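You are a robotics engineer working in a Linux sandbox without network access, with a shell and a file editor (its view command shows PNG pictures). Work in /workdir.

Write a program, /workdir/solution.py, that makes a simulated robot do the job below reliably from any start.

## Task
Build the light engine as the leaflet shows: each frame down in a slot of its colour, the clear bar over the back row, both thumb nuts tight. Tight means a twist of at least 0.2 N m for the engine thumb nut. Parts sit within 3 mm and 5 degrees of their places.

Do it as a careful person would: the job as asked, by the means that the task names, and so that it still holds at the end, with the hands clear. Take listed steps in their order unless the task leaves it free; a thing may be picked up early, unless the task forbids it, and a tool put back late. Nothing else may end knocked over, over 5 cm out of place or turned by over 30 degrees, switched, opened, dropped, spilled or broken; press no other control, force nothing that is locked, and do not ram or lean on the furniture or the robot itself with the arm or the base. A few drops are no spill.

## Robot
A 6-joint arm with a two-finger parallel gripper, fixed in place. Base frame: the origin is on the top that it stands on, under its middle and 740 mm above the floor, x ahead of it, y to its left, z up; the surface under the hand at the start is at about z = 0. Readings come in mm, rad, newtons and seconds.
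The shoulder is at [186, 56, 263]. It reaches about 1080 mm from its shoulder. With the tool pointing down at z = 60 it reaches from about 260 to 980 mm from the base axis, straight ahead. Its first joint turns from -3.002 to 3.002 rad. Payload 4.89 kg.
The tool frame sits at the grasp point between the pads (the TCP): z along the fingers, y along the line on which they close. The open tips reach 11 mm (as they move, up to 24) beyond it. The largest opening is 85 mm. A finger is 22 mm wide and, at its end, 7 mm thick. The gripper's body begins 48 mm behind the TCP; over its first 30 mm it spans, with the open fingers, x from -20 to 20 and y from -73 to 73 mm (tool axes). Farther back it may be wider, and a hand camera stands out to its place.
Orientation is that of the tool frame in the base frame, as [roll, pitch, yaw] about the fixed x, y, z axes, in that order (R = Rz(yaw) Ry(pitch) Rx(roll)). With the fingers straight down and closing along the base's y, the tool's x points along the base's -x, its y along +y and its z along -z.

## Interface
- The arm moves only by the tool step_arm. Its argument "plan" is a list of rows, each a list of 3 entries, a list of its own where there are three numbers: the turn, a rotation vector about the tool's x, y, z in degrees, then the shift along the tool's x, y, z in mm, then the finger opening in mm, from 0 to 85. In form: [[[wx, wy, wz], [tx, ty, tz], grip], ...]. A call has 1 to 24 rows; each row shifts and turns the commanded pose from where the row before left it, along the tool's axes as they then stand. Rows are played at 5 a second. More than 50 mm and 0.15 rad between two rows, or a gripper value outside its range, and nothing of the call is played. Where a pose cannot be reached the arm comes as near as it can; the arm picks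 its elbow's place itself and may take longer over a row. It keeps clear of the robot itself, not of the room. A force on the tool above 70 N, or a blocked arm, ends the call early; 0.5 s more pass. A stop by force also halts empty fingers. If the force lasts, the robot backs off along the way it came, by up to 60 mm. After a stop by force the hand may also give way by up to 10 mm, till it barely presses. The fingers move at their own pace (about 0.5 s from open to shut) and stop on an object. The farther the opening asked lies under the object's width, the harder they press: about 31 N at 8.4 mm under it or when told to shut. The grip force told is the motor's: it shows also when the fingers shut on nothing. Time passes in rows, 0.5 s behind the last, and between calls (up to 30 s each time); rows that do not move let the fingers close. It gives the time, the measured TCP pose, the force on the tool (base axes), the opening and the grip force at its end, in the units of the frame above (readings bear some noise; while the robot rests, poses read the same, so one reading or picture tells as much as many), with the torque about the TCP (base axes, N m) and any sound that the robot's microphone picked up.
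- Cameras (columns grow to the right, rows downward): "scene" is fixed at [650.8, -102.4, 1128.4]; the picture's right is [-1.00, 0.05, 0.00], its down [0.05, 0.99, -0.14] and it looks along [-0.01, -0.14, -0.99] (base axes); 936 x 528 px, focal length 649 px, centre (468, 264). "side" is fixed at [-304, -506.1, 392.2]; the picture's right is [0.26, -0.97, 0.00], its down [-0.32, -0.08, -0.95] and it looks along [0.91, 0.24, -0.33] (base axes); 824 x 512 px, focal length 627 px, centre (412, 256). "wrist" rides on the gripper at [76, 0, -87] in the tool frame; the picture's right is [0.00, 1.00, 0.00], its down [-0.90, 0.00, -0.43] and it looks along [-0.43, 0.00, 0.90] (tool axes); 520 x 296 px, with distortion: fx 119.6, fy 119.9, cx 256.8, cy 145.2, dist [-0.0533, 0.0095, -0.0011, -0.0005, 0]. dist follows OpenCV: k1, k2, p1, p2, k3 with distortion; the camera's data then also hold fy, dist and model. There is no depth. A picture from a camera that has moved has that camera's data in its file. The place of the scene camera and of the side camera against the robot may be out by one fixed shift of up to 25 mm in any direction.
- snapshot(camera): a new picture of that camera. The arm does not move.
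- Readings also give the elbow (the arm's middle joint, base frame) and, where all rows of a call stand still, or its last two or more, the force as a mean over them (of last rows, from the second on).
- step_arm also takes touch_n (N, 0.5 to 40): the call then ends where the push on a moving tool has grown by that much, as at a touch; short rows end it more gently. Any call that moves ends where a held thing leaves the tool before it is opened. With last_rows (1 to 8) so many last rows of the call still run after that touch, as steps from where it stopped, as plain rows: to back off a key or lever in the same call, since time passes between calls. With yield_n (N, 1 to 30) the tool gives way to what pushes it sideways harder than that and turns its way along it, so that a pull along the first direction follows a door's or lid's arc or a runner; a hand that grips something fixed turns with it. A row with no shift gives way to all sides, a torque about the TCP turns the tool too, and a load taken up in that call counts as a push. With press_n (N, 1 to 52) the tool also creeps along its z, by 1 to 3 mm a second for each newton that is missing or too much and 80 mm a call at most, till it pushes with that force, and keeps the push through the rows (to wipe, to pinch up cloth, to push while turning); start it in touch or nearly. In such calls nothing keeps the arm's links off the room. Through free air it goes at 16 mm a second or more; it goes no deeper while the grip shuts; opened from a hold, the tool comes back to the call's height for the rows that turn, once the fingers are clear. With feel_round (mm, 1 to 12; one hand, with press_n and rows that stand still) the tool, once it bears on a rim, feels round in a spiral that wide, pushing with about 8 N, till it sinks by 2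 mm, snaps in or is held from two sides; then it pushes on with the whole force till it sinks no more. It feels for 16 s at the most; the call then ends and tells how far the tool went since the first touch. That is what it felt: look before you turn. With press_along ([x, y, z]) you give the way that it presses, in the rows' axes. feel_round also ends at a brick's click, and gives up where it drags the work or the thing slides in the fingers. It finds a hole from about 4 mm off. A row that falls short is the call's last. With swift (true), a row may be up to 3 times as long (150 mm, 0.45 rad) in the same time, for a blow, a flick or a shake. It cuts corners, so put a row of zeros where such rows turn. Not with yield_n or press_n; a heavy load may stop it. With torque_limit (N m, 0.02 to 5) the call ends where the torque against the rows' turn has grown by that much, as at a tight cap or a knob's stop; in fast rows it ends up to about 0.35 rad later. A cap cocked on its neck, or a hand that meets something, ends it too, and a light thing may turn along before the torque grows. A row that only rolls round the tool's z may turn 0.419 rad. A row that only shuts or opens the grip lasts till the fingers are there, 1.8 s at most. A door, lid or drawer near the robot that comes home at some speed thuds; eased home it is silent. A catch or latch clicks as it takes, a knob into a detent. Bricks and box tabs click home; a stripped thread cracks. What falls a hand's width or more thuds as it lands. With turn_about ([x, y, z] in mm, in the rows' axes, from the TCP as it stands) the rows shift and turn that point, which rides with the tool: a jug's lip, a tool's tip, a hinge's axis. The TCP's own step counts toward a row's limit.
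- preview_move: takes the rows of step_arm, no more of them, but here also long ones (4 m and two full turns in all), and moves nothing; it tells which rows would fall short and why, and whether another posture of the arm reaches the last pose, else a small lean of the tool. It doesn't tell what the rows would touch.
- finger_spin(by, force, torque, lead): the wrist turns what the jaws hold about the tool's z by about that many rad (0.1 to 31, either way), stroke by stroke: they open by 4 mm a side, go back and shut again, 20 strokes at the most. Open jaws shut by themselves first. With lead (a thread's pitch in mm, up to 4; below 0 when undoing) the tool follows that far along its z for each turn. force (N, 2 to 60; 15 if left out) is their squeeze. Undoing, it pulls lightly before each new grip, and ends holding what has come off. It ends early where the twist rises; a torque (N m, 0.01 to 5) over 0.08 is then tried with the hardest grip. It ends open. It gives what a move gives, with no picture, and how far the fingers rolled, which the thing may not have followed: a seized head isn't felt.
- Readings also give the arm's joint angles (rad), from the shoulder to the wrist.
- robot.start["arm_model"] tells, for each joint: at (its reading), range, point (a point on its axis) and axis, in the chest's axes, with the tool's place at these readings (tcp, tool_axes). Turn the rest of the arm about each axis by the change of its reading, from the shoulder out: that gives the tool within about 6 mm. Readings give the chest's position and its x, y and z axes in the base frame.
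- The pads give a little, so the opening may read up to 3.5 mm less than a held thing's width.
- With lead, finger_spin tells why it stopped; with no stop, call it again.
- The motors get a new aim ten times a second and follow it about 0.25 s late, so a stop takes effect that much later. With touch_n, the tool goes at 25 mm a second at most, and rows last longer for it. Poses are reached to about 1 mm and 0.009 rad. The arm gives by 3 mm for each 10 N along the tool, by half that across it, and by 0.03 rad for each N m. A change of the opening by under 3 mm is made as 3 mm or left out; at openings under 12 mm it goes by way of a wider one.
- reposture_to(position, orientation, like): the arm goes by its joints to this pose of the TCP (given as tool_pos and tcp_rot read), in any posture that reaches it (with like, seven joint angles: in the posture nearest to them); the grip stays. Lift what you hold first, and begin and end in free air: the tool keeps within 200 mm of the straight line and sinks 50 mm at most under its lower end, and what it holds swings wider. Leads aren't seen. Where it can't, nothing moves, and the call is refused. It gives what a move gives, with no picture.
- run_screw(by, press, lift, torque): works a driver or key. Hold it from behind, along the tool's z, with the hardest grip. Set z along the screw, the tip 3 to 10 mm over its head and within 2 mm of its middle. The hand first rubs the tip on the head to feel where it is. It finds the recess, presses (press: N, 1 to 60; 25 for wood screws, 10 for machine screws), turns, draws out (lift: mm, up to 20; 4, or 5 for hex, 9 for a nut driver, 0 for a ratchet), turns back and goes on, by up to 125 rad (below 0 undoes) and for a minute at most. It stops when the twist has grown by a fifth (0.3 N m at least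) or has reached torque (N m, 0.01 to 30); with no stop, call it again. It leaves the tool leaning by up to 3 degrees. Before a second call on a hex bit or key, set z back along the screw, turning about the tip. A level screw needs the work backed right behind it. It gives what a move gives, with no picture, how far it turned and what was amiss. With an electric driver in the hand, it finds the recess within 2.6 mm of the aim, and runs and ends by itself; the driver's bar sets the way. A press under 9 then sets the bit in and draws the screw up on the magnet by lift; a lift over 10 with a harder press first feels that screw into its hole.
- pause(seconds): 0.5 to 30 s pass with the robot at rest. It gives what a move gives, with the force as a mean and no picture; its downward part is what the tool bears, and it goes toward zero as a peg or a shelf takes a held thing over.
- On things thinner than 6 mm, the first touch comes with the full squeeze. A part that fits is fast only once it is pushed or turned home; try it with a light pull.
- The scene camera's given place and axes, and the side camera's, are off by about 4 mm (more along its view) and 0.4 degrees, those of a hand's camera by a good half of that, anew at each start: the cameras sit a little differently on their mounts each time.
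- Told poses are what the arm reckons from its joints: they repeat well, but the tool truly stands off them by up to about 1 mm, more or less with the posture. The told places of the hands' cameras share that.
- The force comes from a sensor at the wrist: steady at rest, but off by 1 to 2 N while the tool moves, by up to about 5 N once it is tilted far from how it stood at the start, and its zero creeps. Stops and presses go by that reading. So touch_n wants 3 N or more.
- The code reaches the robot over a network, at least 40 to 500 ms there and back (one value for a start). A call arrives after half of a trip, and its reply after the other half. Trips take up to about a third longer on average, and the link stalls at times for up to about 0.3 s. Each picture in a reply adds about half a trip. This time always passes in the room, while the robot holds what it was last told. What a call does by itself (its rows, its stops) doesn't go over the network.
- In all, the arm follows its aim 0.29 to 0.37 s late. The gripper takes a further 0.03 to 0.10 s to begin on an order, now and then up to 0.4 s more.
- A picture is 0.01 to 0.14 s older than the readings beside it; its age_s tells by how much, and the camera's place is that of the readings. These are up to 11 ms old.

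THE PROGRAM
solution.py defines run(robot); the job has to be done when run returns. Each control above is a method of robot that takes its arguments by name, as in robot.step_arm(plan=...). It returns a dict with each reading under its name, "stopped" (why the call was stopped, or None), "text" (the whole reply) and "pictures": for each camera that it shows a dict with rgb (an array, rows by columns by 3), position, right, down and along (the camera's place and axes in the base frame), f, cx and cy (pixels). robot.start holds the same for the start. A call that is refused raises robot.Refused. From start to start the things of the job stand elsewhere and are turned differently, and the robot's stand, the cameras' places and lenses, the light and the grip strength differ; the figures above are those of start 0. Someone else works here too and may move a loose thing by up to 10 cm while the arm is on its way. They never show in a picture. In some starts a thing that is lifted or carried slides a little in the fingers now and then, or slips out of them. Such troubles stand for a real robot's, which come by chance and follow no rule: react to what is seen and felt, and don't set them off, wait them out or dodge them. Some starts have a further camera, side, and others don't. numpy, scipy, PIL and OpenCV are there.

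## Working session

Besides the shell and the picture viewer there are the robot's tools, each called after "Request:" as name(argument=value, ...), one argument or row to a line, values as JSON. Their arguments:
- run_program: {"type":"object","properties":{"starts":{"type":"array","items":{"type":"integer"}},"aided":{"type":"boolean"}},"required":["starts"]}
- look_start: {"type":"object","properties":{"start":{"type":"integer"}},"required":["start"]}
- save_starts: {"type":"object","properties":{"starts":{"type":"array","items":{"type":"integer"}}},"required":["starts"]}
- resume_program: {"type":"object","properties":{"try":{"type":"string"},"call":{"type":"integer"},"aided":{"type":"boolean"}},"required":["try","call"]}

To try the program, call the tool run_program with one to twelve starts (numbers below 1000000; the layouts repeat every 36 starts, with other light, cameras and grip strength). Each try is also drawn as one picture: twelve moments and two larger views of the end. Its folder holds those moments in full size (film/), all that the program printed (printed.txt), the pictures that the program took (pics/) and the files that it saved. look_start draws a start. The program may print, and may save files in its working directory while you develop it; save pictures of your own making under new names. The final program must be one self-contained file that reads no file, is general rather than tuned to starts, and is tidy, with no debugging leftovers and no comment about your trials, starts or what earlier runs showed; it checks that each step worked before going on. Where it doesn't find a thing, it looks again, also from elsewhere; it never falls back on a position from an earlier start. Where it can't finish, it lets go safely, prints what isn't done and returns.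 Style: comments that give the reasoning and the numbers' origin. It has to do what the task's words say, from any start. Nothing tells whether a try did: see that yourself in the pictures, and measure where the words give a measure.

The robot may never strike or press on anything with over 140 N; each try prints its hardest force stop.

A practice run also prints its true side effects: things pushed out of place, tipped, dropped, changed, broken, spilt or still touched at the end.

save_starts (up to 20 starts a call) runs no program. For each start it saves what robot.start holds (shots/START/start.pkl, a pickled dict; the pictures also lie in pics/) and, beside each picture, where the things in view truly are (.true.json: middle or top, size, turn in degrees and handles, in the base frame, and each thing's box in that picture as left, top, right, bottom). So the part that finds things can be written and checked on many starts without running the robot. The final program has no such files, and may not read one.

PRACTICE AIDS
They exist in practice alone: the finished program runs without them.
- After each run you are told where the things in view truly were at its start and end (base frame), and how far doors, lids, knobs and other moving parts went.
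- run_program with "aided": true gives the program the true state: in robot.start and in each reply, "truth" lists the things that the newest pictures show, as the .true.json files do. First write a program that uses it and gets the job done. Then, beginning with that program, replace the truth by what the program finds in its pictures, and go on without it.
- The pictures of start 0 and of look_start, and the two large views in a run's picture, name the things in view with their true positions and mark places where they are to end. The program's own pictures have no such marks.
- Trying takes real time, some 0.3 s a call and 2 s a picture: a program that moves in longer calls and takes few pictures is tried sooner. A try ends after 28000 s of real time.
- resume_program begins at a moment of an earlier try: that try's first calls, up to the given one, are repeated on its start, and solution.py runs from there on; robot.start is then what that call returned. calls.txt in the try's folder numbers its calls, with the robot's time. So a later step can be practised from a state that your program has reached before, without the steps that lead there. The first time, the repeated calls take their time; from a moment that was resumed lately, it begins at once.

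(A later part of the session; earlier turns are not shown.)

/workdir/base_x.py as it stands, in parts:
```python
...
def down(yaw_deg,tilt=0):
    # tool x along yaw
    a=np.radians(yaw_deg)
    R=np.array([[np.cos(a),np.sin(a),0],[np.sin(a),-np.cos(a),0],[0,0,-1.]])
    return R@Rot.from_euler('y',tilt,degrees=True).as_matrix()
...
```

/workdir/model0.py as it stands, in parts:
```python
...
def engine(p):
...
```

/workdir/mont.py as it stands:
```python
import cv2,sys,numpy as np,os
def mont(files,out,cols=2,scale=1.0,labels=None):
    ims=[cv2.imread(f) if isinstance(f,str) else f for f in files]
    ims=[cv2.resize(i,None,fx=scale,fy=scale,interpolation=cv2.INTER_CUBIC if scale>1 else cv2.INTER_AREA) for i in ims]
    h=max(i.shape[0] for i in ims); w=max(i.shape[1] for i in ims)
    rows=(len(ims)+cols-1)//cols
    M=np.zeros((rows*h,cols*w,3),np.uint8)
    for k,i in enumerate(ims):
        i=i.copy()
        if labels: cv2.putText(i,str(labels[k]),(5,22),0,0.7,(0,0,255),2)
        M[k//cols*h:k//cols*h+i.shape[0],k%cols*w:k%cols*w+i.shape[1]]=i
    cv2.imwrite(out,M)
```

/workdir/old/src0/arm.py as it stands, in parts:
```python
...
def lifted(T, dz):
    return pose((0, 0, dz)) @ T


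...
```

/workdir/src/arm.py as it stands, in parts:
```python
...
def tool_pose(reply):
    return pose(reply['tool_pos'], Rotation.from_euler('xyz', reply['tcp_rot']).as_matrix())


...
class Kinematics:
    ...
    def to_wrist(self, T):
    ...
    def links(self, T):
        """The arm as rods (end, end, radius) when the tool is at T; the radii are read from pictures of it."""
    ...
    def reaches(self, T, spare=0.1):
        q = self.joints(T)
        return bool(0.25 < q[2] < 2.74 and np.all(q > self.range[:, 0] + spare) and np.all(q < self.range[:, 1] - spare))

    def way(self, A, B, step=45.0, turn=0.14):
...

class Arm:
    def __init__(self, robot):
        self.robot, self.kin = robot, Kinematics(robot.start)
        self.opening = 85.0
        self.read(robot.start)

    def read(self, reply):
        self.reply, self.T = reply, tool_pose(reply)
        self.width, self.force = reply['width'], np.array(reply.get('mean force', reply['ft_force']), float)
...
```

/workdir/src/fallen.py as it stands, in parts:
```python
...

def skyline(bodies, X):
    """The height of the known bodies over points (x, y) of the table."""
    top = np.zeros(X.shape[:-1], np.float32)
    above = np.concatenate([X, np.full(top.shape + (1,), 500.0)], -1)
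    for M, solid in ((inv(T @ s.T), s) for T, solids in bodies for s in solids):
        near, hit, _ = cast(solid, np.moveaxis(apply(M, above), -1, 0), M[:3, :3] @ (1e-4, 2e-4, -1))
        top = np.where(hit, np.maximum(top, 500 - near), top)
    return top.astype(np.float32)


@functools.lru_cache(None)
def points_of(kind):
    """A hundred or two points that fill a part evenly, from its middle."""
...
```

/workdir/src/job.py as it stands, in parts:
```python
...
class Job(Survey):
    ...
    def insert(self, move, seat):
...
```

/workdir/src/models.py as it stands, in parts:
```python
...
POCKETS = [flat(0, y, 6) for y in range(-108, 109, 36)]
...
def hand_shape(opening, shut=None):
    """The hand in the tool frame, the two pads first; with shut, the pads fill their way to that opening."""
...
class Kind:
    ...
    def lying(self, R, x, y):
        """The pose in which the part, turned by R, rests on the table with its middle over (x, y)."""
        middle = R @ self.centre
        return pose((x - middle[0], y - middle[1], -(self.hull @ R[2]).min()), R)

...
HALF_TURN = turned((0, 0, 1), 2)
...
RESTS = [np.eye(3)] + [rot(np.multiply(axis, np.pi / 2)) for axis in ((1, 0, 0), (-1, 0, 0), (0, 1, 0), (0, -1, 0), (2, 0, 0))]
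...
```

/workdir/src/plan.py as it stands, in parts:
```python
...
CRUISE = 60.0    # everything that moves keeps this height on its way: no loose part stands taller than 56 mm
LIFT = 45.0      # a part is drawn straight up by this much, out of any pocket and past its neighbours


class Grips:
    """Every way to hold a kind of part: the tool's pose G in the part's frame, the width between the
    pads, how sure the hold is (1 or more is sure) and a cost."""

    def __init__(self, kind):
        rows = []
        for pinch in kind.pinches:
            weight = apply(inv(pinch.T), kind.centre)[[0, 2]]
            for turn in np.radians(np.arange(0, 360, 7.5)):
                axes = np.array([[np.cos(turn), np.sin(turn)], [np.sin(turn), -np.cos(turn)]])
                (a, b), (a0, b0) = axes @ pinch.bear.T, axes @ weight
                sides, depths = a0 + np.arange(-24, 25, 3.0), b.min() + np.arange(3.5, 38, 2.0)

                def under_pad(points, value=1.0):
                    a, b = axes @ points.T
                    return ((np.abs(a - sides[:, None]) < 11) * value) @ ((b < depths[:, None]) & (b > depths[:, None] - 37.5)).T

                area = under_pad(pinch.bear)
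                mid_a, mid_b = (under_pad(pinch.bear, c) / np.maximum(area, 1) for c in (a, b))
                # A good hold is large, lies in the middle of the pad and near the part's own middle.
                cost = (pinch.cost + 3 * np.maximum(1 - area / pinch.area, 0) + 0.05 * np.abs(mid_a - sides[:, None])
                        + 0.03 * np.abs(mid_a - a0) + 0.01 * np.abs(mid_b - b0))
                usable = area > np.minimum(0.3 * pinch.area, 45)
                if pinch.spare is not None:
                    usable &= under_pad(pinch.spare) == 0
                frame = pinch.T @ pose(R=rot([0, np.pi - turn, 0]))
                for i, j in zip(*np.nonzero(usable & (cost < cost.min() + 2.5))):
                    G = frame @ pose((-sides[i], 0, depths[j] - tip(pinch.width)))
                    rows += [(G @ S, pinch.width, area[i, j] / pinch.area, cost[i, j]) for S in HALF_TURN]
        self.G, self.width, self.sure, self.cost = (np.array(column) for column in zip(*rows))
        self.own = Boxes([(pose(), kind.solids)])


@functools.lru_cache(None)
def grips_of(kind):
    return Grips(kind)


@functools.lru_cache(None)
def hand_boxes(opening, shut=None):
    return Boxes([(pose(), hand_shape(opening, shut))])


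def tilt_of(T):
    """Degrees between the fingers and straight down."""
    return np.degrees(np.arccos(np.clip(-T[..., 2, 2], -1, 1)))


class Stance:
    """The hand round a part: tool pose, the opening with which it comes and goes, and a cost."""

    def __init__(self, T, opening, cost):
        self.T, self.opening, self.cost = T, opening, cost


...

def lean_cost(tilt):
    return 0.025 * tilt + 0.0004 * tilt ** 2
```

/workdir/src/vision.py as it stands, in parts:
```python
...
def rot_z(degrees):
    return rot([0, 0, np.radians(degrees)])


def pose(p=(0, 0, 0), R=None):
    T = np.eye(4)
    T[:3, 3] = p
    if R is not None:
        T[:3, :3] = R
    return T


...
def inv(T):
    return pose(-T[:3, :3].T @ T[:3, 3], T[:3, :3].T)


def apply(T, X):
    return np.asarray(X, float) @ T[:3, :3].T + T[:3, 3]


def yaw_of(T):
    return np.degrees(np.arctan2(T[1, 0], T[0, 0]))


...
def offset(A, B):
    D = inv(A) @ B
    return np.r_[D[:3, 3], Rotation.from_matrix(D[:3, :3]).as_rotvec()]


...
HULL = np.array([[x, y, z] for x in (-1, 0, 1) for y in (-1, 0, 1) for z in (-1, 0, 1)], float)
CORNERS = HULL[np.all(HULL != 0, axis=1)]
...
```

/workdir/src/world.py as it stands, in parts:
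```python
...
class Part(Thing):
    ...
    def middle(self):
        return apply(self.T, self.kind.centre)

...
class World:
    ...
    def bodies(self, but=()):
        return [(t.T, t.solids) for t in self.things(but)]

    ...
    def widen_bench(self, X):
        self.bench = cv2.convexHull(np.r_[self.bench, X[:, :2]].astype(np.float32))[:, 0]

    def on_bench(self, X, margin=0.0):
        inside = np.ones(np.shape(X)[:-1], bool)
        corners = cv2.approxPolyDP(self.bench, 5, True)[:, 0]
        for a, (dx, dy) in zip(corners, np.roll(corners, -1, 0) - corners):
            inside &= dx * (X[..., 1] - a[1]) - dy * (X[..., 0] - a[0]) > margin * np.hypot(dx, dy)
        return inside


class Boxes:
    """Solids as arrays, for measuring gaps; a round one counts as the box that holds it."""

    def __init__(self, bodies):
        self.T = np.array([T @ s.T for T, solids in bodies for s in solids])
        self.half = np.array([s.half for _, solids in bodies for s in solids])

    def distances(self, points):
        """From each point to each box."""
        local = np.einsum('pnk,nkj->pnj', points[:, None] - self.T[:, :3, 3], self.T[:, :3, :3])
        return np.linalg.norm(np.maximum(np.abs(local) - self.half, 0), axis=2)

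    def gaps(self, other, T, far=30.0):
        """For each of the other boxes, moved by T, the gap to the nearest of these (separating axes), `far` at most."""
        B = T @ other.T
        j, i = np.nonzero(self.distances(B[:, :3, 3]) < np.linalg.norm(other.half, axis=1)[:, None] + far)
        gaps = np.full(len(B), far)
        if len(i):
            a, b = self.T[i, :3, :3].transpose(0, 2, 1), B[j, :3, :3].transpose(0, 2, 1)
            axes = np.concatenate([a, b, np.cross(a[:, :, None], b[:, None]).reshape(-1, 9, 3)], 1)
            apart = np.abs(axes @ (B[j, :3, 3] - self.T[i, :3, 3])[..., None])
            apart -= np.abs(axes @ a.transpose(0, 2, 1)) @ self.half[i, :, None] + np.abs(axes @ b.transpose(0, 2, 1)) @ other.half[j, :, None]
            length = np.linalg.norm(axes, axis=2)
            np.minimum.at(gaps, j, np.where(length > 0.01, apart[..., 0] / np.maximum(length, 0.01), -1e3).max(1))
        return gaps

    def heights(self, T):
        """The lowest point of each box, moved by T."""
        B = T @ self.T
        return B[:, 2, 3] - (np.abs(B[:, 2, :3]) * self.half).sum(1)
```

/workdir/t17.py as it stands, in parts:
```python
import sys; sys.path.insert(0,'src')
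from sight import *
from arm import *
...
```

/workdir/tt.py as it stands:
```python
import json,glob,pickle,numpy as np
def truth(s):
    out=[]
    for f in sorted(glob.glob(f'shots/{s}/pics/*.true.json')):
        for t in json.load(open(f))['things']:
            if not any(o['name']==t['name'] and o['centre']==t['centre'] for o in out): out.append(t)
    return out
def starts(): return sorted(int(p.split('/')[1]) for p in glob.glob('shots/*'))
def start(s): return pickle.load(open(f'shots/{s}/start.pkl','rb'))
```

View /workdir/v/a.png

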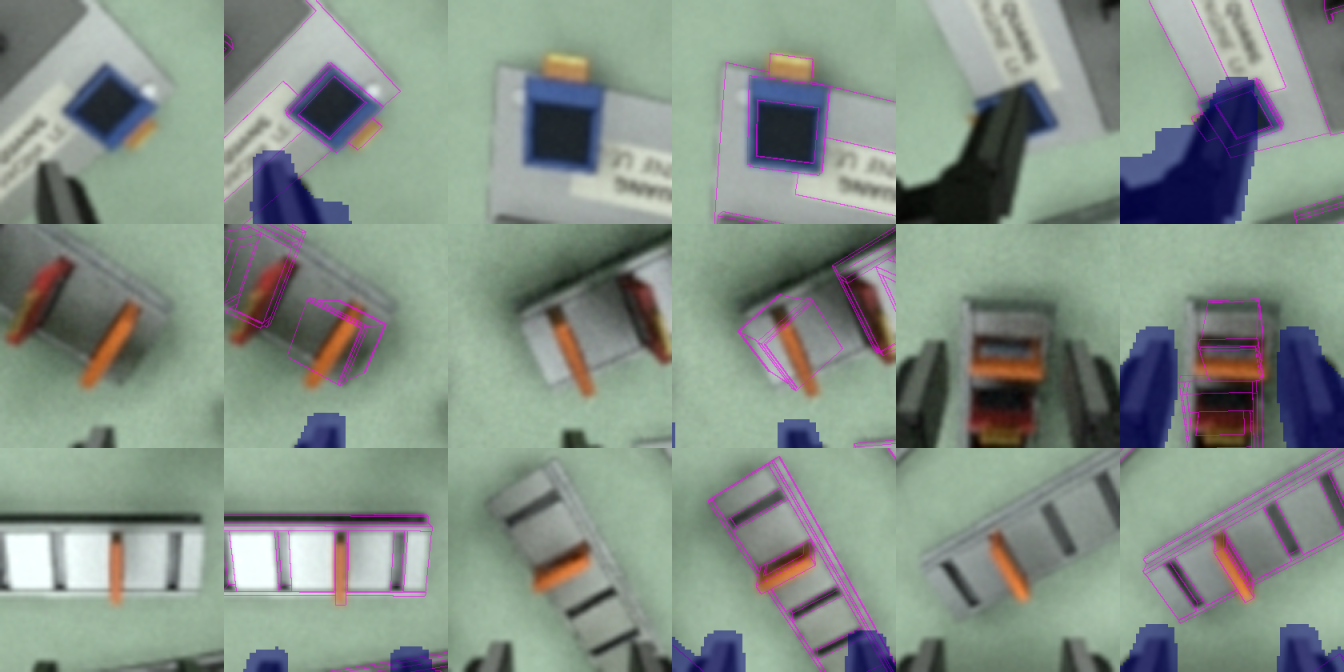

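```bash
cd /workdir && python3 - <<'E'
def sub(f,a,b,n=1):
    s=open(f).read(); assert s.count(a)>=1,(f,a); open(f,'w').write(s.replace(a,b) if n==0 else s.replace(a,b,n))
s=open('src/fallen.py').read()
i,j=s.index('def skyline'),s.index('@functools.lru_cache(None)\ndef points_of')
sky=s[i:j]; open('src/fallen.py','w').write(s[:i]+s[j:])
sub('src/world.py','class Boxes:',sky+'class Boxes:')

s=open('src/arm.py').read()
s=s[:s.index('class Arm:')]+'''class Slip(Exception):
    """The part in the hand is no longer held as it was."""


class Arm:
    """Moves to poses in the base frame, and keeps watch on what the fingers hold."""

    def __init__(self, robot):
        self.robot, self.kin = robot, Kinematics(robot.start)
        self.opening = 85.0    # as ordered
        self.load = None       # the width read when a part was gripped
        self.read(robot.start)

    def read(self, reply):
        self.T, self.width, stopped = tool_pose(reply), reply['width'], reply.get('stopped')
        if self.load is not None and (abs(self.width - self.load) > 2.5 or 'left the tool' in (stopped or '')):
            self.load = None
            raise Slip
        return stopped

    def rows(self, poses):
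        steps = [offset(A, B) for A, B in zip([self.T] + poses, poses)]
        return [[np.degrees(d[3:]).tolist(), d[:3].tolist(), float(self.opening)] for d in steps]

    def play(self, poses, **options):
        """One call through the poses. Like the moves below it gives why it was stopped, or None."""
        return self.read(self.robot.step_arm(plan=self.rows(poses), **options))

    def go(self, goal, step=45.0, **options):
        while True:
            poses = self.kin.way(self.T, goal, step)
            stopped = self.play(poses[:24], **options)
            if stopped or len(poses) <= 24:
                return stopped

    def shift(self, d, step=45.0, **options):
        n = int(np.clip(np.ceil(np.linalg.norm(d) / step), 1, 24))
        return self.play([pose(np.multiply(d, k / n)) @ self.T for k in range(1, n + 1)], **options)

    def creep(self, goal, step, touch):
        """Straight on to a pose's place, until the push on the tool has grown by `touch` newtons."""
        return self.shift(goal[:3, 3] - self.T[:3, 3], step, touch_n=touch)

    def is_at(self, T, within):
        d = offset(self.T, T)
        return np.linalg.norm(d[:3]) < within and np.linalg.norm(d[3:]) < within / 100

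    def allows(self, corners):
        """Whether the robot would go from here through these poses, as far as its own body and reach go."""
        ways = [self.kin.way(A, B) for A, B in zip([self.T] + corners, corners)]
        every = int(np.ceil(sum(map(len, ways)) / (24 - len(ways))))
        poses = [T for way in ways for T in way[::-every][::-1]]
        return 'would fall short' not in self.robot.preview_move(plan=self.rows(poses))

    def grip(self, opening):
        self.opening, self.load = opening, None
        self.play([self.T])
'''
open('src/arm.py','w').write(s)

s=open('src/plan.py').read()
s=s[:s.index('class Stance:')]+'''def lean_cost(tilt):
    return 0.025 * tilt + 0.0004 * tilt ** 2


@functools.lru_cache(None)
def hand_points(width):
    """Points on the hand as it comes down round a part of that width, denser on the pads."""
    solids = hand_shape(width + 6, width)
    return np.concatenate([apply(s.T, (HULL if k < 2 else CORNERS) * s.half) for k, s in enumerate(solids)])


class Stance:
    """The hand round a part: tool pose, the opening with which it comes and goes, and a cost."""

    def __init__(self, T, opening, cost):
        self.T, self.opening, self.cost = T, opening, cost


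class Move:
    """One transfer: the grip G and its width, where it is taken and where it is let go."""

    def __init__(self, G, width, pick, place):
        self.G, self.width, self.pick, self.place = G, width, pick, place
        self.holder = None    # the engine or rack that takes the part; None for the bare table


class Planner:
    def __init__(self, world, kin):
        self.world, self.kin = world, kin
        self.barred = []    # tool poses that the robot has declined or where the hand met something

    def obstacles(self, but=()):
        return Boxes(self.world.bodies(but))

    def arm_is_clear(self, T, obstacles):
        """The links beyond the shoulder keep 15 mm from the table and from all that stands on it."""
        balls = np.array([np.r_[a + (b - a) * f, r] for a, b, r in self.kin.links(T)[3:] for f in np.linspace(0, 1, 7)])
        return min((obstacles.distances(balls[:, :3]).min(1) - balls[:, 3]).min(), (balls[:, 2] - balls[:, 3]).min()) > 15

    def is_free(self, T, body, obstacles, margin=8.0, floor=CRUISE - 4):
        return (self.kin.reaches(T) and body.heights(T).min() > floor and obstacles.gaps(body, T, margin + 1).min() > margin
                and self.arm_is_clear(T, obstacles))

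    def is_open(self, T):
        """The arm gets there and LIFT above it, and nothing within 20 mm and 10 degrees is barred."""
        return (self.kin.reaches(T) and self.kin.reaches(lifted(T, LIFT)) and not any(
            np.linalg.norm(T[:3, 3] - B[:3, 3]) < 20 and np.trace(T[:3, :3].T @ B[:3, :3]) > 2.97 for B in self.barred))

    def stance(self, T, width, widest, obstacles):
        """How the hand fits round a part with the tool at T; None if it doesn't."""
        best = None
        for slack in range(6, widest + 1, 4):
            hand = hand_boxes(width + slack, width)
            # The table's height is known better than the places of the things on it.
            gap = min(obstacles.gaps(hand, T, 6).min(), 2 * hand.heights(T).min() + 0.5)
            if gap < 1.5:
                break
            cost = 0.06 * (6 - min(gap, 6)) ** 2 + 0.01 * (14 - slack) ** 2
            if best is None or cost < best.cost:
                best = Stance(T, width + slack, cost)
        if best is None or not self.arm_is_clear(T, obstacles):
            return None
        if min(obstacles.gaps(hand_boxes(best.opening), lifted(T, dz), 3).min() for dz in (20, LIFT, 80)) < 1.5:
            return None
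        best.cost += lean_cost(tilt_of(T))
        return best

    def stances(self, poses, width, widest, obstacles, now):
        """Up to three stances among tool poses, tried in the order of how little the wrist has to roll."""
        roll = self.kin.to_wrist(now)[5]
        poses = sorted(poses, key=lambda T: abs(self.kin.to_wrist(T)[5] - roll) + lean_cost(tilt_of(T)))
        tries = (self.stance(T, width, widest, obstacles) for T in itertools.islice(filter(self.is_open, poses), 16))
        return list(itertools.islice(filter(None, tries), 3))

    def sift(self, part, poses, steepest):
        """A quick test of all grips for each pose of a part, against the heights of what stands round
        it: the cost of the hand's lean, or infinity where the hand can't come down."""
        grips, poses = grips_of(part.kind), np.array([T @ S for T in poses for S in part.kind.turns])
        lo, hi = poses[:, :2, 3].min(0) - 170, poses[:, :2, 3].max(0) + 170
        top = skyline(self.world.bodies([part]), np.dstack(np.meshgrid(*map(np.arange, lo, hi, (2, 2)), indexing='ij')))
        top = cv2.erode(top, np.ones((2, 2), np.uint8))
        costs = np.full((len(poses), len(grips.G)), np.inf)
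        for row, T in zip(costs, poses):
            tilts = np.degrees(np.arccos(np.clip(-grips.G[:, :3, 2] @ T[2, :3], -1, 1)))
            for width in set(grips.width):
                chosen = np.flatnonzero((tilts < steepest) & (grips.width == width))
                tools = T @ grips.G[chosen]
                X = hand_points(width) @ tools[:, :3, :3].transpose(0, 2, 1) + tools[:, None, :3, 3]
                i, j = np.moveaxis(np.clip((X[..., :2] - lo) / 2 + 1, 0, np.array(top.shape) - 1).astype(int), -1, 0)
                chosen = chosen[np.all(X[..., 2] > top[i, j] + 0.5, axis=1)]
                row[chosen] = lean_cost(tilts[chosen])
        return poses, costs

    def transfer(self, part, goals, now, steepest):
        """The best Move that takes a part from where it lies to one of the goal poses, where the hand
        may lean by `steepest` degrees; None if there is none."""
        grips, obstacles = grips_of(part.kind), self.obstacles([part])
        (starts, ups), (ends, downs) = self.sift(part, [part.T], STEEPEST), self.sift(part, goals, steepest)
        bound = grips.cost + ups.min(0) + downs.min(0)
        best, least, budget = None, np.inf, 600
        for g in np.argsort(bound):
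            if bound[g] >= least - 0.02 or budget <= 0:
                break
            G, width = grips.G[g], grips.width[g]
            options = [poses[np.isfinite(costs[:, g])] @ G for poses, costs in ((starts, ups), (ends, downs))]
            widest = grips.widest(g) if all(any(map(self.is_open, poses)) for poses in options) else 0
            if widest:
                budget -= 1 if best is None else 6
                picks = self.stances(options[0], width, widest, obstacles, now)
                places = picks and self.stances(options[1], width, widest, obstacles, picks[0].T)
                for pick, place in itertools.product(picks, places):
                    rolls = [self.kin.to_wrist(T)[5] for T in (now, pick.T, place.T)]
                    cost = grips.cost[g] + pick.cost + place.cost + 0.02 * np.abs(np.diff(rolls)).sum()
                    if cost < least:
                        best, least = Move(inv(part.T) @ pick.T, width, pick, place), cost
        return best

    def free_spots(self, part, near):
        """Places (x, y) on the bare table, well within reach, with most room round them and not far to go."""
        world = self.world
        X = np.dstack(np.meshgrid(*map(np.arange, world.bench.min(0), world.bench.max(0), (30, 30)), [0.0])).reshape(-1, 3)
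        out = np.linalg.norm((X - self.kin.base)[:, :2], axis=1)
        X = X[world.on_bench(X, 60) & (out > 380) & (out < 780)]
        room = self.obstacles([part]).distances(X + (0, 0, 15)).min(1)
        cost = (np.linalg.norm(X - near, axis=1) + np.linalg.norm(X - world.engine.T[:3, 3], axis=1)
                - 6 * np.minimum(room, part.kind.radius + 90))
        spots = []
        for p in X[np.argsort(cost), :2]:
            if len(spots) < 2 and all(np.linalg.norm(p - q) > 120 for q in spots):
                spots.append(p)
        return spots

    def table_poses(self, part, near, rests):
        """Poses in which a part lies on one of the rests at a free spot, 25 mm or more from all else."""
        obstacles, own = self.obstacles([part]), grips_of(part.kind).own
        poses = [part.kind.lying(rot_z(yaw) @ R, *p) for p in self.free_spots(part, near) for R in rests
                 for yaw in range(0, 360, 45) if not any(np.allclose(rot_z(yaw - y) @ R, R @ S[:3, :3]) for y in range(0, yaw, 45) for S in part.kind.turns)]
        return [T for T in poses if obstacles.gaps(own, T, 26).min() > 25]

    def raised(self, T, body, height, pull=0):
        """T lifted until the body's lowest point has that height, and drawn towards the middle of the
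        arm's range (560 mm out) by `pull`, or by as much more as brings it within reach."""
        T = lifted(T, max(0.0, height - body.heights(T).min()))
        out = np.r_[(T[:3, 3] - self.kin.base)[:2], 0]
        far = np.linalg.norm(out)
        tries = (pose(out / far * np.clip(560 - far, -d, d)) @ T for d in range(pull, 260, 10))
        return next((P for P in tries if self.kin.reaches(P)), T)

    def route(self, A, B, body, obstacles):
        """The corners of the lowest clear way from A to B: up, across and down. None if there is none."""
        def is_clear(P, Q, *limits):
            return all(self.is_free(T, body, obstacles, *limits) for T in self.kin.way(P, Q, 12, 0.08))

        if is_clear(A, B):
            return [B]
        for height, pull in sorted(itertools.product(CRUISE + np.arange(0, 330, 15), (0, 50, 100)), key=lambda t: t[0] + 1.4 * t[1]):
            a, b = self.raised(A, body, height, pull), self.raised(B, body, height, pull)
            if self.is_free(a, body, obstacles) and is_clear(a, b) and is_clear(A, a, 0.5, 0) and is_clear(b, B, 0.5, 0):
                return [a, b, B]
        return None
'''
s=s.replace('''LIFT = 45.0      # a part is drawn straight up by this much, out of any pocket and past its neighbours
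''','''LIFT = 45.0      # a part is drawn straight up by this much, out of any pocket and past its neighbours
STEEPEST = 68.0  # degrees that the hand can lean before its wrist comes too near the table
''')
s=s.replace('''        self.own = Boxes([(pose(), kind.solids)])
''','''        self.own = Boxes([(pose(), kind.solids)])

    def widest(self, g):
        """By how much the jaws can open from a grip with no other piece of the part in the hand's way; 0 if not at all."""
        def is_clear(slack):
            return self.own.gaps(hand_boxes(self.width[g] + slack, self.width[g] + 2), self.G[g], 3).min() > 0.3
        return max(itertools.takewhile(is_clear, (6, 10, 14)), default=0)
''')
s=s.replace("rows += [(G @ S, pinch.width, area[i, j] / pinch.area, cost[i, j]) for S in HALF_TURN]","rows += [(G @ S, pinch.width, cost[i, j]) for S in HALF_TURN]")
s=s.replace("self.G, self.width, self.sure, self.cost =","self.G, self.width, self.cost =")
s=s.replace("""the width between the
    pads, how sure the hold is (1 or more is sure) and a cost.""","""the width between the
    pads and a cost.""")
open('src/plan.py','w').write(s)
E
cat > t18.py <<'E'
import sys; sys.path.insert(0,'src')
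from plan import *
from arm import *
from tt import *
import time, multiprocessing as mp
cv2.setNumThreads(1)
np.set_printoptions(suppress=True,precision=1,linewidth=200)
ORDER={-1:'green orange brown purple brown red orange'.split(),1:'teal white yellow pink blue brown white'.split()}
W=World()
def load(s):
    L=pickle.load(open('lay/%d.pkl'%s,'rb'))
    W.engine.T=L['engine'];W.leaflet.T=L['leaflet']
    W.bench=np.zeros((0,2),np.float32);W.widen_bench(apply(W.engine.T,[(x,y,0) for x in (-600,600) for y in (-400,350)]))
    for p,T in zip(W.parts,L['parts']): p.T=T;p.rack=None;p.fitted=False
    for r,T in zip(W.racks,L['racks']):
        r.T=T
        if T is None: continue
        l=inv(W.engine.T)@T
        if l[1,1]<0: r.T=T=T@HALF_TURN[1]
        for c,P in zip(ORDER[int(np.sign(l[0,3]))],POCKETS[::-1]):
            p=[p for p in W.parts if p.name==c and p.T is None]
            if p: p[0].T=T@P;p[0].rack=r
    return W
def one(s):
    W=load(s);S=start(s);k=Kinematics(S);P=Planner(W,k);now=tool_pose(S);out=[];t0=time.time()
    for p,(kind,seat) in zip(W.parts,W.steps):
        if p.T is None: out.append(kind.name[:3]+':?'); continue
        for stage in range(2):
            t=time.time();m=P.transfer(p,[W.engine.T@seat],now,50);final=m is not None
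            if m is None:
                out.append('%s:NONE(r%.0f,%.0f %.0fs)'%(kind.name[:3],np.hypot(*(p.T[:2,3]-k.base[:2])),np.hypot(*((W.engine.T@seat)[:2,3]-k.base[:2])),time.time()-t))
                m=P.transfer(p,P.table_poses(p,p.middle(),RESTS[:1]),now,68)
                if m is None: out.append('NOSTAGE');break
            now=m.place.T
            body=Boxes([(pose(),hand_shape(m.width)),(inv(m.G),kind.solids)])
            r=P.route(lifted(m.pick.T,LIFT),lifted(m.place.T,LIFT),body,P.obstacles([p]))
            if tilt_of(now)>25 or m.pick.cost+m.place.cost>2.5 or r is None or len(sys.argv)==2 or not final: out.append('%s:t%.0f w%.0f o%.0f/%.0f c%.1f/%.1f %s'%(kind.name[:3],tilt_of(now),m.width,m.pick.opening,m.place.opening,m.pick.cost,m.place.cost,'NOROUTE' if r is None else ''))
            p.T=m.place.T@inv(m.G)
            if final: break
        p.T=W.engine.T@seat;p.rack=None
    print(s,'%.0fs'%(time.time()-t0),' | '.join(out),flush=True)
if __name__=='__main__':
    ss=[int(a) for a in sys.argv[1:]] or starts()
    with mp.Pool(2) as p: p.map(one,ss,1)
E
export OMP_NUM_THREADS=1 OPENBLAS_NUM_THREADS=1; time python3 t18.py 9 10; python3 t18.py 3
```

```text
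10 29s pri:NONE(r995,521 1s) | NOSTAGE | bar:NONE(r701,533 2s) | NOSTAGE | nut:NONE(r574,385 2s) | NOSTAGE | nut:?
9 38s fan:t30 w40 o54/54 c1.1/1.1  | bar:NONE(r823,528 2s) | NOSTAGE | nut:NONE(r525,381 2s) | NOSTAGE | nut:NONE(r362,683 2s) | NOSTAGE
3 39s pri:t0 w30 o44/44 c0.0/0.5  | red:t0 w36 o50/50 c0.0/0.0  | gre:t7 w36 o50/50 c0.2/0.3  | blu:t0 w36 o50/50 c0.0/0.0  | bro:t0 w36 o50/50 c0.0/0.0  | bro:t0 w36 o50/50 c0.0/0.0  | bro:t0 w36 o50/50 c0.0/0.0  | yel:t0 w36 o50/50 c0.0/0.0  | pur:t0 w36 o50/50 c0.0/0.0  | ora:t0 w36 o50/50 c0.0/0.0  | ora:t0 w36 o50/50 c0.0/0.0  | tea:t0 w36 o50/50 c0.0/0.0  | pin:t0 w36 o50/50 c0.0/0.0  | whi:t0 w36 o50/50 c0.0/0.0  | whi:t0 w36 o50/50 c0.0/0.0  | fan:t23 w40 o54/54 c0.8/0.8  | len:t0 w40 o54/54 c0.0/0.2  | bar:NONE(r759,527 2s) | NOSTAGE | nut:NONE(r378,381 2s) | NOSTAGE | nut:NONE(r499,682 2s) | NOSTAGE
real	0m38.514s
user	1m4.803s
sys	0m1.276s
```

```bash
cd /workdir && cat > /tmp/d.py <<'E'
import sys; sys.path.insert(0,'/workdir'); sys.argv=['x']
from t18 import *
W=load(3);S=start(3);k=Kinematics(S);P=Planner(W,k);now=tool_pose(S)
for i in (0,1,17,18):
    p=W.parts[i];t=time.time();g=grips_of(p.kind);t1=time.time()
    a,ca=P.sift(p,[p.T],68);t2=time.time();b,cb=P.sift(p,[W.engine.T@W.steps[i][1]],50);t3=time.time()
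    bound=g.cost+ca.min(0)+cb.min(0);o=np.argsort(bound)[:5]
    print(p.name,len(g.G),np.isfinite(ca).sum(),np.isfinite(cb).sum(),np.isfinite(bound).sum(),bound[o],[g.widest(x) for x in o],g.G[o[0]][:3,3],'%.2f %.2f %.2f'%(t1-t,t2-t1,t3-t2))
    print(g.own.gaps(hand_boxes(g.width[o[0]]+6,g.width[o[0]]+2),g.G[o[0]],3))
E
export OMP_NUM_THREADS=1 OPENBLAS_NUM_THREADS=1; python3 /tmp/d.py
```

```text
prism 38006 17850 15208 3846 [0. 0. 0. 0. 0.] [14, 14, 14, 14, 14] [-0.   0.  25.6] 0.19 0.38 0.28
[1 1 3 3 3 3 3 3 3 3 3 3 3]
red 20748 8364 7052 2864 [0. 0. 0. 0. 0.] [14, 14, 14, 14, 14] [-0. -0. 37.] 0.11 0.25 0.22
[1 1 2 3 3 3 2 3 3 3 3 3 3]
bar 15870 6248 9988 2712 [0. 0. 0. 0. 0.] [0, 0, 0, 0, 0] [-0.   0.  26.3] 0.09 0.25 0.22
[0 0 2 3 3 3 2 3 3 3 3 3 3]
nut 14104 35304 88054 1276 [0. 0. 0. 0. 0.] [0, 0, 0, 0, 0] [-0.   0.  31.9] 0.06 0.85 0.64
[0 0 3 3 3 3 3 3 3 3 3 3 3]
```

```bash
cd /workdir && python3 - <<'E'
def sub(f,a,b,n=1):
    s=open(f).read(); assert s.count(a)>=1,(f,a); open(f,'w').write(s.replace(a,b) if n==0 else s.replace(a,b,n))
sub('src/world.py',"gaps = np.full(len(B), far)","gaps = np.full(len(B), float(far))")
p='src/plan.py'
sub(p,'''    def sift(self, part, poses, steepest):
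        """A quick test of all grips for each pose of a part, against the heights of what stands round
        it: the cost of the hand's lean, or infinity where the hand can't come down."""
        grips, poses = grips_of(part.kind), np.array([T @ S for T in poses for S in part.kind.turns])
''','''    def sift(self, part, poses, steepest, among=True):
        """A quick test of the grips for each pose of a part, against the heights of what stands round
        it: the cost of the hand's lean, or infinity where the hand can't come down."""
        grips, poses = grips_of(part.kind), np.array([T @ S for T in poses for S in part.kind.turns])
        poses = poses[np.unique(np.round(poses, 3) + 0.0, axis=0, return_index=True)[1]]
''')
sub(p,"np.flatnonzero((tilts < steepest) & (grips.width == width))","np.flatnonzero((tilts < steepest) & (grips.width == width) & among)")
sub(p,'''        (starts, ups), (ends, downs) = self.sift(part, [part.T], STEEPEST), self.sift(part, goals, steepest)
''','''        starts, ups = self.sift(part, [part.T], STEEPEST)
        ends, downs = self.sift(part, goals, steepest, np.isfinite(ups).any(0))
''')
sub(p,'''for p in self.free_spots(part, near) for R in rests
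                 for yaw in range(0, 360, 45) if not any(np.allclose(rot_z(yaw - y) @ R, R @ S[:3, :3]) for y in range(0, yaw, 45) for S in part.kind.turns)]''','''for p in self.free_spots(part, near) for R in rests for yaw in range(0, 360, 45)]''')
E
export OMP_NUM_THREADS=1 OPENBLAS_NUM_THREADS=1; time python3 t18.py 2>&1 | sort -n
```

```text
0 23s fan:? | len:?
1 22s pri:t30 w30 o44/36 c1.1/2.5  | nut:? | nut:?
2 23s fan:?
3 24s 
5 21s 
6 22s 
7 22s 
8 20s 
9 30s fan:t30 w40 o54/54 c1.1/1.2  | nut:t15 w25 o39/39 c1.0/0.5 NOROUTE
10 17s pri:NONE(r995,521 0s) | NOSTAGE | nut:?
11 23s nut:t30 w25 o39/39 c1.1/1.1 
12 22s gre:t30 w6 o20/16 c1.1/1.5 
13 23s len:?
14 66s red:NONE(r318,408 3s) | NOSTAGE | gre:NONE(r240,421 3s) | NOSTAGE | bro:NONE(r259,374 2s) | NOSTAGE | bro:NONE(r295,504 2s) | NOSTAGE | pur:NONE(r276,404 2s) | NOSTAGE | ora:NONE(r247,353 3s) | NOSTAGE | ora:NONE(r343,369 5s) | NOSTAGE
15 21s 
16 24s pri:NONE(r252,477 3s) | NOSTAGE
17 21s 
18 25s 
19 24s 
20 22s 
21 21s 
22 21s 
23 18s nut:?
24 21s 
25 22s 
26 19s 
27 21s 
28 21s 
29 22s nut:?
30 22s 
31 22s 
32 40s nut:t30 w25 o39/39 c1.1/1.1 
33 19s 
34 26s 
35 21s 
36 20s 
37 18s pri:?
38 22s 
40 22s 
real	7m39.643s
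user	14m32.682s
sys	0m15.111s
```

```bash
cd /workdir && cat > /tmp/d.py <<'E'
import sys; sys.path.insert(0,'/workdir'); sys.argv=['x']
from t18 import *
for s,i in ((10,0),(14,1),(16,0)):
    W=load(s);S=start(s);k=Kinematics(S);P=Planner(W,k);now=tool_pose(S)
    p=W.parts[i];g=grips_of(p.kind)
    a,ca=P.sift(p,[p.T],68)
    print(s,p.name,p.T[:3,3],yaw_of(p.T),[(r.T[:3,3],yaw_of(r.T)) for r in W.racks],W.leaflet.T[:3,3],yaw_of(W.leaflet.T),[ (t['name'],t['centre']) for t in truth(s) if 'prism' in t['name'] or 'red' in t['name']])
    I,J=np.nonzero(np.isfinite(ca));o=np.argsort(ca[I,J]+g.cost[J]);n=[0,0,0,0]
    for x in o[::max(1,len(o)//1500)]:
        T=a[I[x]]@g.G[J[x]];n[0]+=1
        if k.reaches(T):
            n[1]+=1
            if P.is_open(T):
                n[2]+=1
                if P.arm_is_clear(T,P.obstacles([p])): n[3]+=1
    print(len(o),n)
E
export OMP_NUM_THREADS=1 OPENBLAS_NUM_THREADS=1; python3 /tmp/d.py
```

```text
10 prism [1026.3 -236.4    0. ] 90.0 [(array([ 833.2, -331.9,    0. ]), np.float64(21.825759129115024)), (array([ 323.6, -348. ,   -0. ]), np.float64(4.970060967491134))] [ 572.2 -115.4   -0. ] 1.2674869873164587 [('red picture panel', [326.0, -416.0, 31.0]), ('combining prism', [163.0, -360.0, 17.0])]
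0 [0, 0, 0, 0]
14 red [-134.7 -251.5    6. ] -86.19934330639795 [(array([ 751.5, -263.1,    0. ]), np.float64(-14.405794800355189)), (array([ -62.8, -246.7,    0. ]), np.float64(-86.19934330639795))] [503.  -34.4  -0. ] -2.0984895564762205 [('red picture panel', [206.0, -338.0, 31.0]), ('combining prism', [235.0, -97.0, 17.0])]
5102 [1701, 1410, 1410, 0]
16 prism [  61.9 -252.1    0. ] 17.0 [(array([ 735.9, -267.1,    0. ]), np.float64(-4.729965666414309)), (array([ 266.9, -275.3,   -0. ]), np.float64(-1.2450948394343213))] [493.1 -80.6  -0. ] -0.7032531104114389 [('red picture panel', [264.0, -340.0, 31.0]), ('combining prism', [61.0, -253.0, 17.0])]
4890 [1630, 1280, 1280, 387]
```

```bash
cd /workdir && python3 -c "
from mont import *
import glob
mont([sorted(glob.glob('shots/%d/pics/*scene.png'%s))[0] for s in (10,16)],'v/a.png',2,0.75)"
```

```text
(no output)
```

View /workdir/v/a.png

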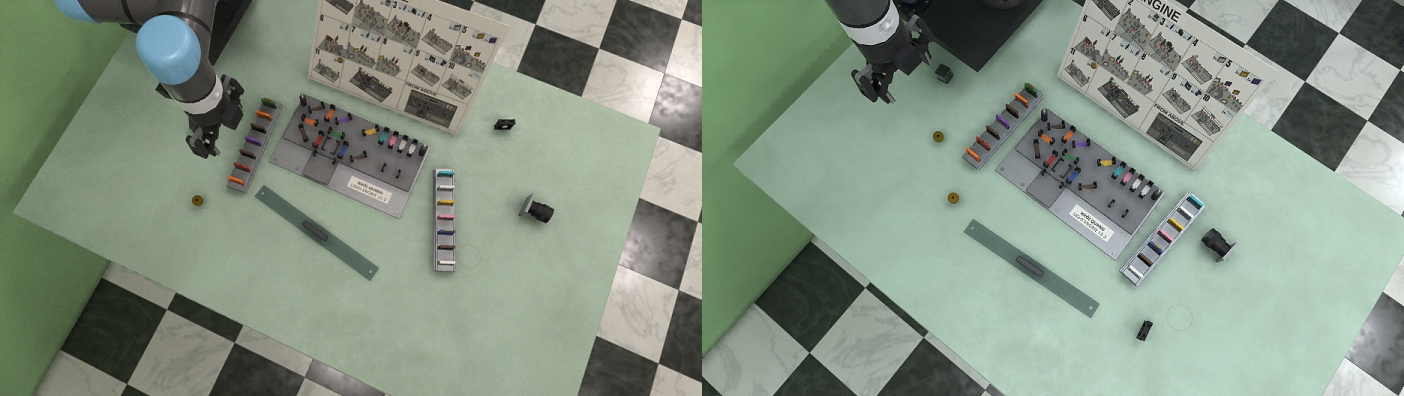

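```bash
cd /workdir && python3 - <<'E'
def sub(f,a,b,n=1):
    s=open(f).read(); assert s.count(a)>=1,(f,a); open(f,'w').write(s.replace(a,b) if n==0 else s.replace(a,b,n))
p='src/plan.py'
sub(p,'''    def is_open(self, T):
        """The arm gets there and LIFT above it, and nothing within 20 mm and 10 degrees is barred."""
        return (self.kin.reaches(T) and self.kin.reaches(lifted(T, LIFT)) and not any(
            np.linalg.norm(T[:3, 3] - B[:3, 3]) < 20 and np.trace(T[:3, :3].T @ B[:3, :3]) > 2.97 for B in self.barred))
''','''    def is_open(self, T, obstacles):
        """The arm gets there and LIFT above it, and nothing within 20 mm and 10 degrees is barred."""
        return (self.kin.reaches(T) and self.kin.reaches(lifted(T, LIFT)) and self.arm_is_clear(T, obstacles) and not any(
            np.linalg.norm(T[:3, 3] - B[:3, 3]) < 20 and np.trace(T[:3, :3].T @ B[:3, :3]) > 2.97 for B in self.barred))
''')
sub(p,"        if best is None or not self.arm_is_clear(T, obstacles):\n","        if best is None or not self.is_open(T, obstacles):\n")
sub(p,"for T in itertools.islice(filter(self.is_open, poses), 16))","for T in poses[:16])")
sub(p,'''        best, least, budget = None, np.inf, 600
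''','''        best, least, budget, known = None, np.inf, 600, {}

        def is_open(T):
            """Remembered for like poses, since many grips differ by a few mm only."""
            key = np.round(T[:3] * (20, 20, 20, 1 / 15)).astype(int).tobytes()
            if key not in known:
                known[key] = self.is_open(T, obstacles)
            return known[key]

''')
sub(p,'''            options = [poses[np.isfinite(costs[:, g])] @ G for poses, costs in ((starts, ups), (ends, downs))]
            widest = grips.widest(g) if all(any(map(self.is_open, poses)) for poses in options) else 0
''','''            options = [list(filter(is_open, poses[np.isfinite(costs[:, g])] @ G)) for poses, costs in ((starts, ups), (ends, downs))]
            widest = grips.widest(g) if all(options) else 0
''')
E
sed -i 's/^from sight import/from fallen import/' t17.py
export OMP_NUM_THREADS=1 OPENBLAS_NUM_THREADS=1; time python3 t17.py 2>&1 | sort -n | sed 's/ t [0-9. ]*$//' | cut -d'[' -f1-4 | cut -c1-220
```

```text
0 eng 0.86 leaf 1.00 [-30.3 175.5] -4 | nut 0.95 nut 0.94 rack 0.93 prism 0.92 bar 0.90 rack 0.87 | [-0.1 -1.5] 3 ['tea0.02 whi0.01 yel0.00 pin0.01 pur0.13 bro0.02 whi0.01', 'gre0.08 ora0.05 bro0.05 pur0.01 bro0.03 red0.
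1 eng 0.83 leaf 1.00 [-146.6  162. ] -2 | prism 0.94 rack 0.94 bar 0.89 fan 0.88 lens 0.79 | [ 0.5 -5.1] 1 | [ 0.7 -7.5] -1 
2 eng 0.85 leaf 1.00 [ 24.7 167. ] -7 | nut 0.94 prism 0.92 rack 0.89 rack 0.89 nut 0.89 bar 0.87 lens 0.81 | [-7.2  2.2] 0 | [-7.6  5. ] 0 
3 eng 0.82 leaf 1.00 [ 35.5 179.5] -1 | prism 0.95 rack 0.94 nut 0.91 bar 0.91 fan 0.90 nut 0.88 rack 0.86 lens 0.81 | [-2.6 -9.6] 2 | [-3.8 -9.5] 1 
5 eng 0.84 leaf 1.00 [-115.2  170.9] 3 | nut 0.97 prism 0.94 rack 0.94 nut 0.92 fan 0.91 bar 0.89 rack 0.87 lens 0.77 | [ 3.3 -3.2] 2 | [ 4.2 -1.2] -1 
6 eng 0.82 leaf 1.00 [-20.5 187.1] 0 | rack 0.94 prism 0.93 nut 0.89 fan 0.89 nut 0.87 lens 0.85 rack 0.85 bar 0.85 | [ -5.1 -11.8] 3 | [ -7.7 -10.5] -1 
7 eng 0.84 leaf 1.00 [-41.4 138. ] 2 | nut 0.98 nut 0.97 fan 0.93 rack 0.92 prism 0.91 rack 0.89 bar 0.88 lens 0.82 | [-13.1  -7.1] -1 | [-11.6  -4.2] 2 
8 eng 0.82 leaf 1.00 [-36.1 181.7] -2 | prism 0.96 nut 0.95 nut 0.94 rack 0.93 fan 0.91 rack 0.89 bar 0.85 lens 0.75 | [13.2  3.4] 0 | [9.8 7.3] 0 
9 eng 0.86 leaf 1.00 [ 76.6 179.8] -1 | rack 0.93 nut 0.92 prism 0.92 bar 0.88 fan 0.87 rack 0.85 nut 0.84 lens 0.78 | [ 4.5 -1.1] 0 | [-0.1  1.9] -2 
10 eng 0.86 leaf 1.00 [ 20.  159.1] 1 | rack 0.95 bar 0.90 fan 0.88 nut 0.88 rack 0.85 lens 0.82 | [ 5.6 -7. ] 2 ['whi0.00 bro0.01 pur0.13 pin0.01 yel0.00 whi0.01 tea0.02', 'ora0.05 red0.05 bro0.04 pur0.03 bro0.07 ora0.0
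11 eng 0.86 leaf 1.00 [-10.4 148.5] 2 | rack 0.94 prism 0.93 fan 0.88 bar 0.88 nut 0.86 nut 0.86 lens 0.85 rack 0.84 | [4.3 1.8] 2 | [6.  3.7] 0 
12 eng 0.80 leaf 1.00 [ 86.2 128.4] -0 | prism 0.96 nut 0.95 rack 0.95 nut 0.93 bar 0.92 fan 0.90 rack 0.87 lens 0.84 | [-0.7 -0.7] 0 | [-0.5 -2.9] 3 
13 eng 0.86 leaf 1.00 [ 10.9 187. ] -2 | nut 0.96 nut 0.95 prism 0.94 rack 0.91 rack 0.88 bar 0.88 fan 0.86 | [13.9  5.4] 0 ['tea0.00 whi0.01 yel0.01 pin0.01 blu0.11 bro0.02 whi0.01', 'gre0.07 ora0.06 bro0.03 pur0.01 bro
14 eng 0.79 leaf 1.00 [ 13.9 188.6] -2 | rack 0.95 fan 0.92 prism 0.91 bar 0.90 nut 0.90 rack 0.87 lens 0.85 nut 0.82 | [-10.6  -3.8] -1 | [-11.4  -4.3] -1 
15 eng 0.87 leaf 0.00 [0. 0.] 0 | rack 0.94 prism 0.90 bar 0.88 nut 0.85 rack 0.84 fan 0.83 lens 0.83 nut 0.79 | [10.7  2.7] -6 | [8.8 1.8] -2 
16 eng 0.85 leaf 1.00 [ -7. 196.] -1 | rack 0.94 bar 0.92 fan 0.92 nut 0.90 nut 0.90 rack 0.86 lens 0.80 | [ 1.4 -7.3] -1 ['whi0.01 bro0.02 blu0.12 pin0.01 yel0.03 whi0.01 tea0.04', 'ora0.06 red0.06 bro0.05 pur0.01 bro0.
17 eng 0.83 leaf 1.00 [ 70.6 147.3] 2 | rack 0.96 prism 0.96 fan 0.92 bar 0.91 nut 0.90 nut 0.90 rack 0.85 lens 0.80 | [1.  7.1] -2 | [ 6.1 -0.9] -1 
18 eng 0.83 leaf 1.00 [-62.5 136.5] 1 | rack 0.94 nut 0.94 prism 0.94 nut 0.93 fan 0.93 bar 0.92 rack 0.87 lens 0.81 | [ -6.  -12.3] -3 | [ -6.1 -12.5] -0 
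19 eng 0.87 leaf 1.00 [ 27.9 181.1] -3 | nut 0.96 rack 0.93 prism 0.92 nut 0.91 bar 0.88 rack 0.87 lens 0.84 fan 0.84 | [-2.5 -1.5] -3 | [-2.1 -1.1] -1 
20 eng 0.85 leaf 1.00 [-28.9 150. ] 2 | prism 0.95 rack 0.93 nut 0.93 nut 0.91 bar 0.91 fan 0.87 rack 0.85 lens 0.77 | [ 1.7 -1. ] -0 | [ 1.6 -3. ] 3 
21 eng 0.85 leaf 0.00 [0. 0.] -0 | rack 0.95 prism 0.91 bar 0.85 nut 0.85 nut 0.85 lens 0.85 rack 0.84 fan 0.84 | [-6.9  0.3] 9 | [-7.6  0.4] 1 
22 eng 0.83 leaf 1.00 [ 74.5 209.1] -10 | prism 0.95 nut 0.93 rack 0.92 fan 0.92 bar 0.91 nut 0.90 rack 0.87 lens 0.74 | [-0.  -0.5] -2 | [ 2.7 -2. ] -1 
23 eng 0.83 leaf 1.00 [ 23.7 175.3] 3 | rack 0.95 prism 0.94 nut 0.94 fan 0.94 bar 0.89 rack 0.84 lens 0.75 | [-2.6 -5.2] 0 | [-2.6 -4.4] 1 
24 eng 0.83 leaf 1.00 [ 12.6 194.5] 1 | prism 0.96 rack 0.94 nut 0.94 fan 0.94 nut 0.92 bar 0.92 rack 0.86 lens 0.71 | [-0.1 -8.6] 0 | [ 1.  -8.6] 1 
25 eng 0.91 leaf 1.00 [  4.1 162.2] 4 | rack 0.93 bar 0.86 fan 0.86 nut 0.83 lens 0.81 nut 0.81 prism 0.79 rack 0.78 | [0.5 1.2] 0 | [3.7 4.7] -1 
26 eng 0.86 leaf 0.00 [0. 0.] -0 | nut 0.93 nut 0.93 rack 0.92 prism 0.90 rack 0.87 bar 0.85 fan 0.85 lens 0.79 | [10.6  4.4] -2 | [10.3 -1.8] -3 
27 eng 0.87 leaf 1.00 [ 48.5 181.1] 2 | prism 0.95 rack 0.94 nut 0.94 bar 0.90 rack 0.90 nut 0.90 fan 0.88 lens 0.80 | [-2.2 -5.6] -2 | [-1.9 -4.3] 3 
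28 eng 0.83 leaf 1.00 [ 43. 156.] 1 | rack 0.95 prism 0.94 bar 0.90 fan 0.89 nut 0.87 nut 0.87 rack 0.84 lens 0.83 | [-0.8 -9.3] -1 | [ -0.7 -10. ] 1 
29 eng 0.79 leaf 1.00 [ -1.7 184.7] 1 | rack 0.96 prism 0.90 fan 0.89 lens 0.85 nut 0.82 rack 0.81 bar 0.78 | [ 0.9 -7.8] 2 | [ 1.7 -4.9] 0 
30 eng 0.82 leaf 1.00 [ 44.  165.1] -2 | prism 0.96 nut 0.94 nut 0.94 rack 0.94 fan 0.93 bar 0.89 rack 0.86 lens 0.77 | [ 3.7 -9. ] 3 | [ 1.1 -6.5] -3 
31 eng 0.83 leaf 1.00 [-28.3 184.4] -2 | nut 0.97 prism 0.95 rack 0.94 nut 0.93 bar 0.91 fan 0.90 rack 0.85 lens 0.78 | [-9.5  1. ] 0 | [-9.4 -0.1] 0 
32 eng 0.86 leaf 1.00 [  8.  179.5] -1 | prism 0.94 rack 0.93 nut 0.92 bar 0.88 rack 0.85 nut 0.85 fan 0.84 lens 0.81 | [-0.6 -9.8] 2 | [  0.5 -13.4] 3 
33 eng 0.83 leaf 1.00 [-43.9 163.9] 6 | prism 0.94 rack 0.93 nut 0.92 nut 0.90 bar 0.90 fan 0.89 rack 0.88 lens 0.79 | [-2.  -0.2] -1 | [-3.8 -3. ] -2 
34 eng 0.81 leaf 1.00 [-17.3 167.8] -1 | nut 0.97 rack 0.94 prism 0.90 nut 0.89 rack 0.89 fan 0.87 bar 0.87 lens 0.78 | [2.9 6.3] -4 | [2.  4.5] -1 
35 eng 0.84 leaf 1.00 [109.1 165.1] 2 | nut 0.98 rack 0.94 prism 0.93 bar 0.90 fan 0.89 nut 0.89 rack 0.89 lens 0.87 | [2.6 5.3] -2 | [2.5 4.9] -3 
36 eng 0.85 leaf 1.00 [-30.3 175.5] -4 | nut 0.95 nut 0.94 rack 0.93 prism 0.92 rack 0.91 bar 0.88 fan 0.82 lens 0.73 | [-1.6  0.5] 0 | [0.5 5.8] 2 
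37 eng 0.89 leaf 1.00 [-147.1  160.6] -2 | rack 0.92 bar 0.84 nut 0.84 nut 0.82 lens 0.77 rack 0.76 fan 0.76 | [-15.   -8.1] -2 ['whi0.01 bro0.03 pur0.14 pin0.02 yel0.04 whi0.01 tea0.02', 'gre0.09 ora0.06 bro0.10 pur0.03
38 eng 0.86 leaf 1.00 [ 20.  167.4] -7 | prism 0.94 rack 0.93 nut 0.93 bar 0.88 rack 0.86 fan 0.86 nut 0.86 lens 0.85 | [2. 0.] 0 | [ 2.3 -0.3] 3 
40 eng 0.88 leaf 1.00 [121.1 187. ] 2 | rack 0.94 nut 0.93 prism 0.93 fan 0.91 bar 0.89 rack 0.87 nut 0.86 lens 0.82 | [-6.4 -8.1] 2 | [-5.  -7.6] 1 
real	1m20.396s
user	2m31.281s
sys	0m3.671s
```

```bash
cd /workdir && export OMP_NUM_THREADS=1 OPENBLAS_NUM_THREADS=1; python3 t17.py 15 21 26 >/dev/null; cp v/a0.png v/a.png
```

```text
(no output)
```

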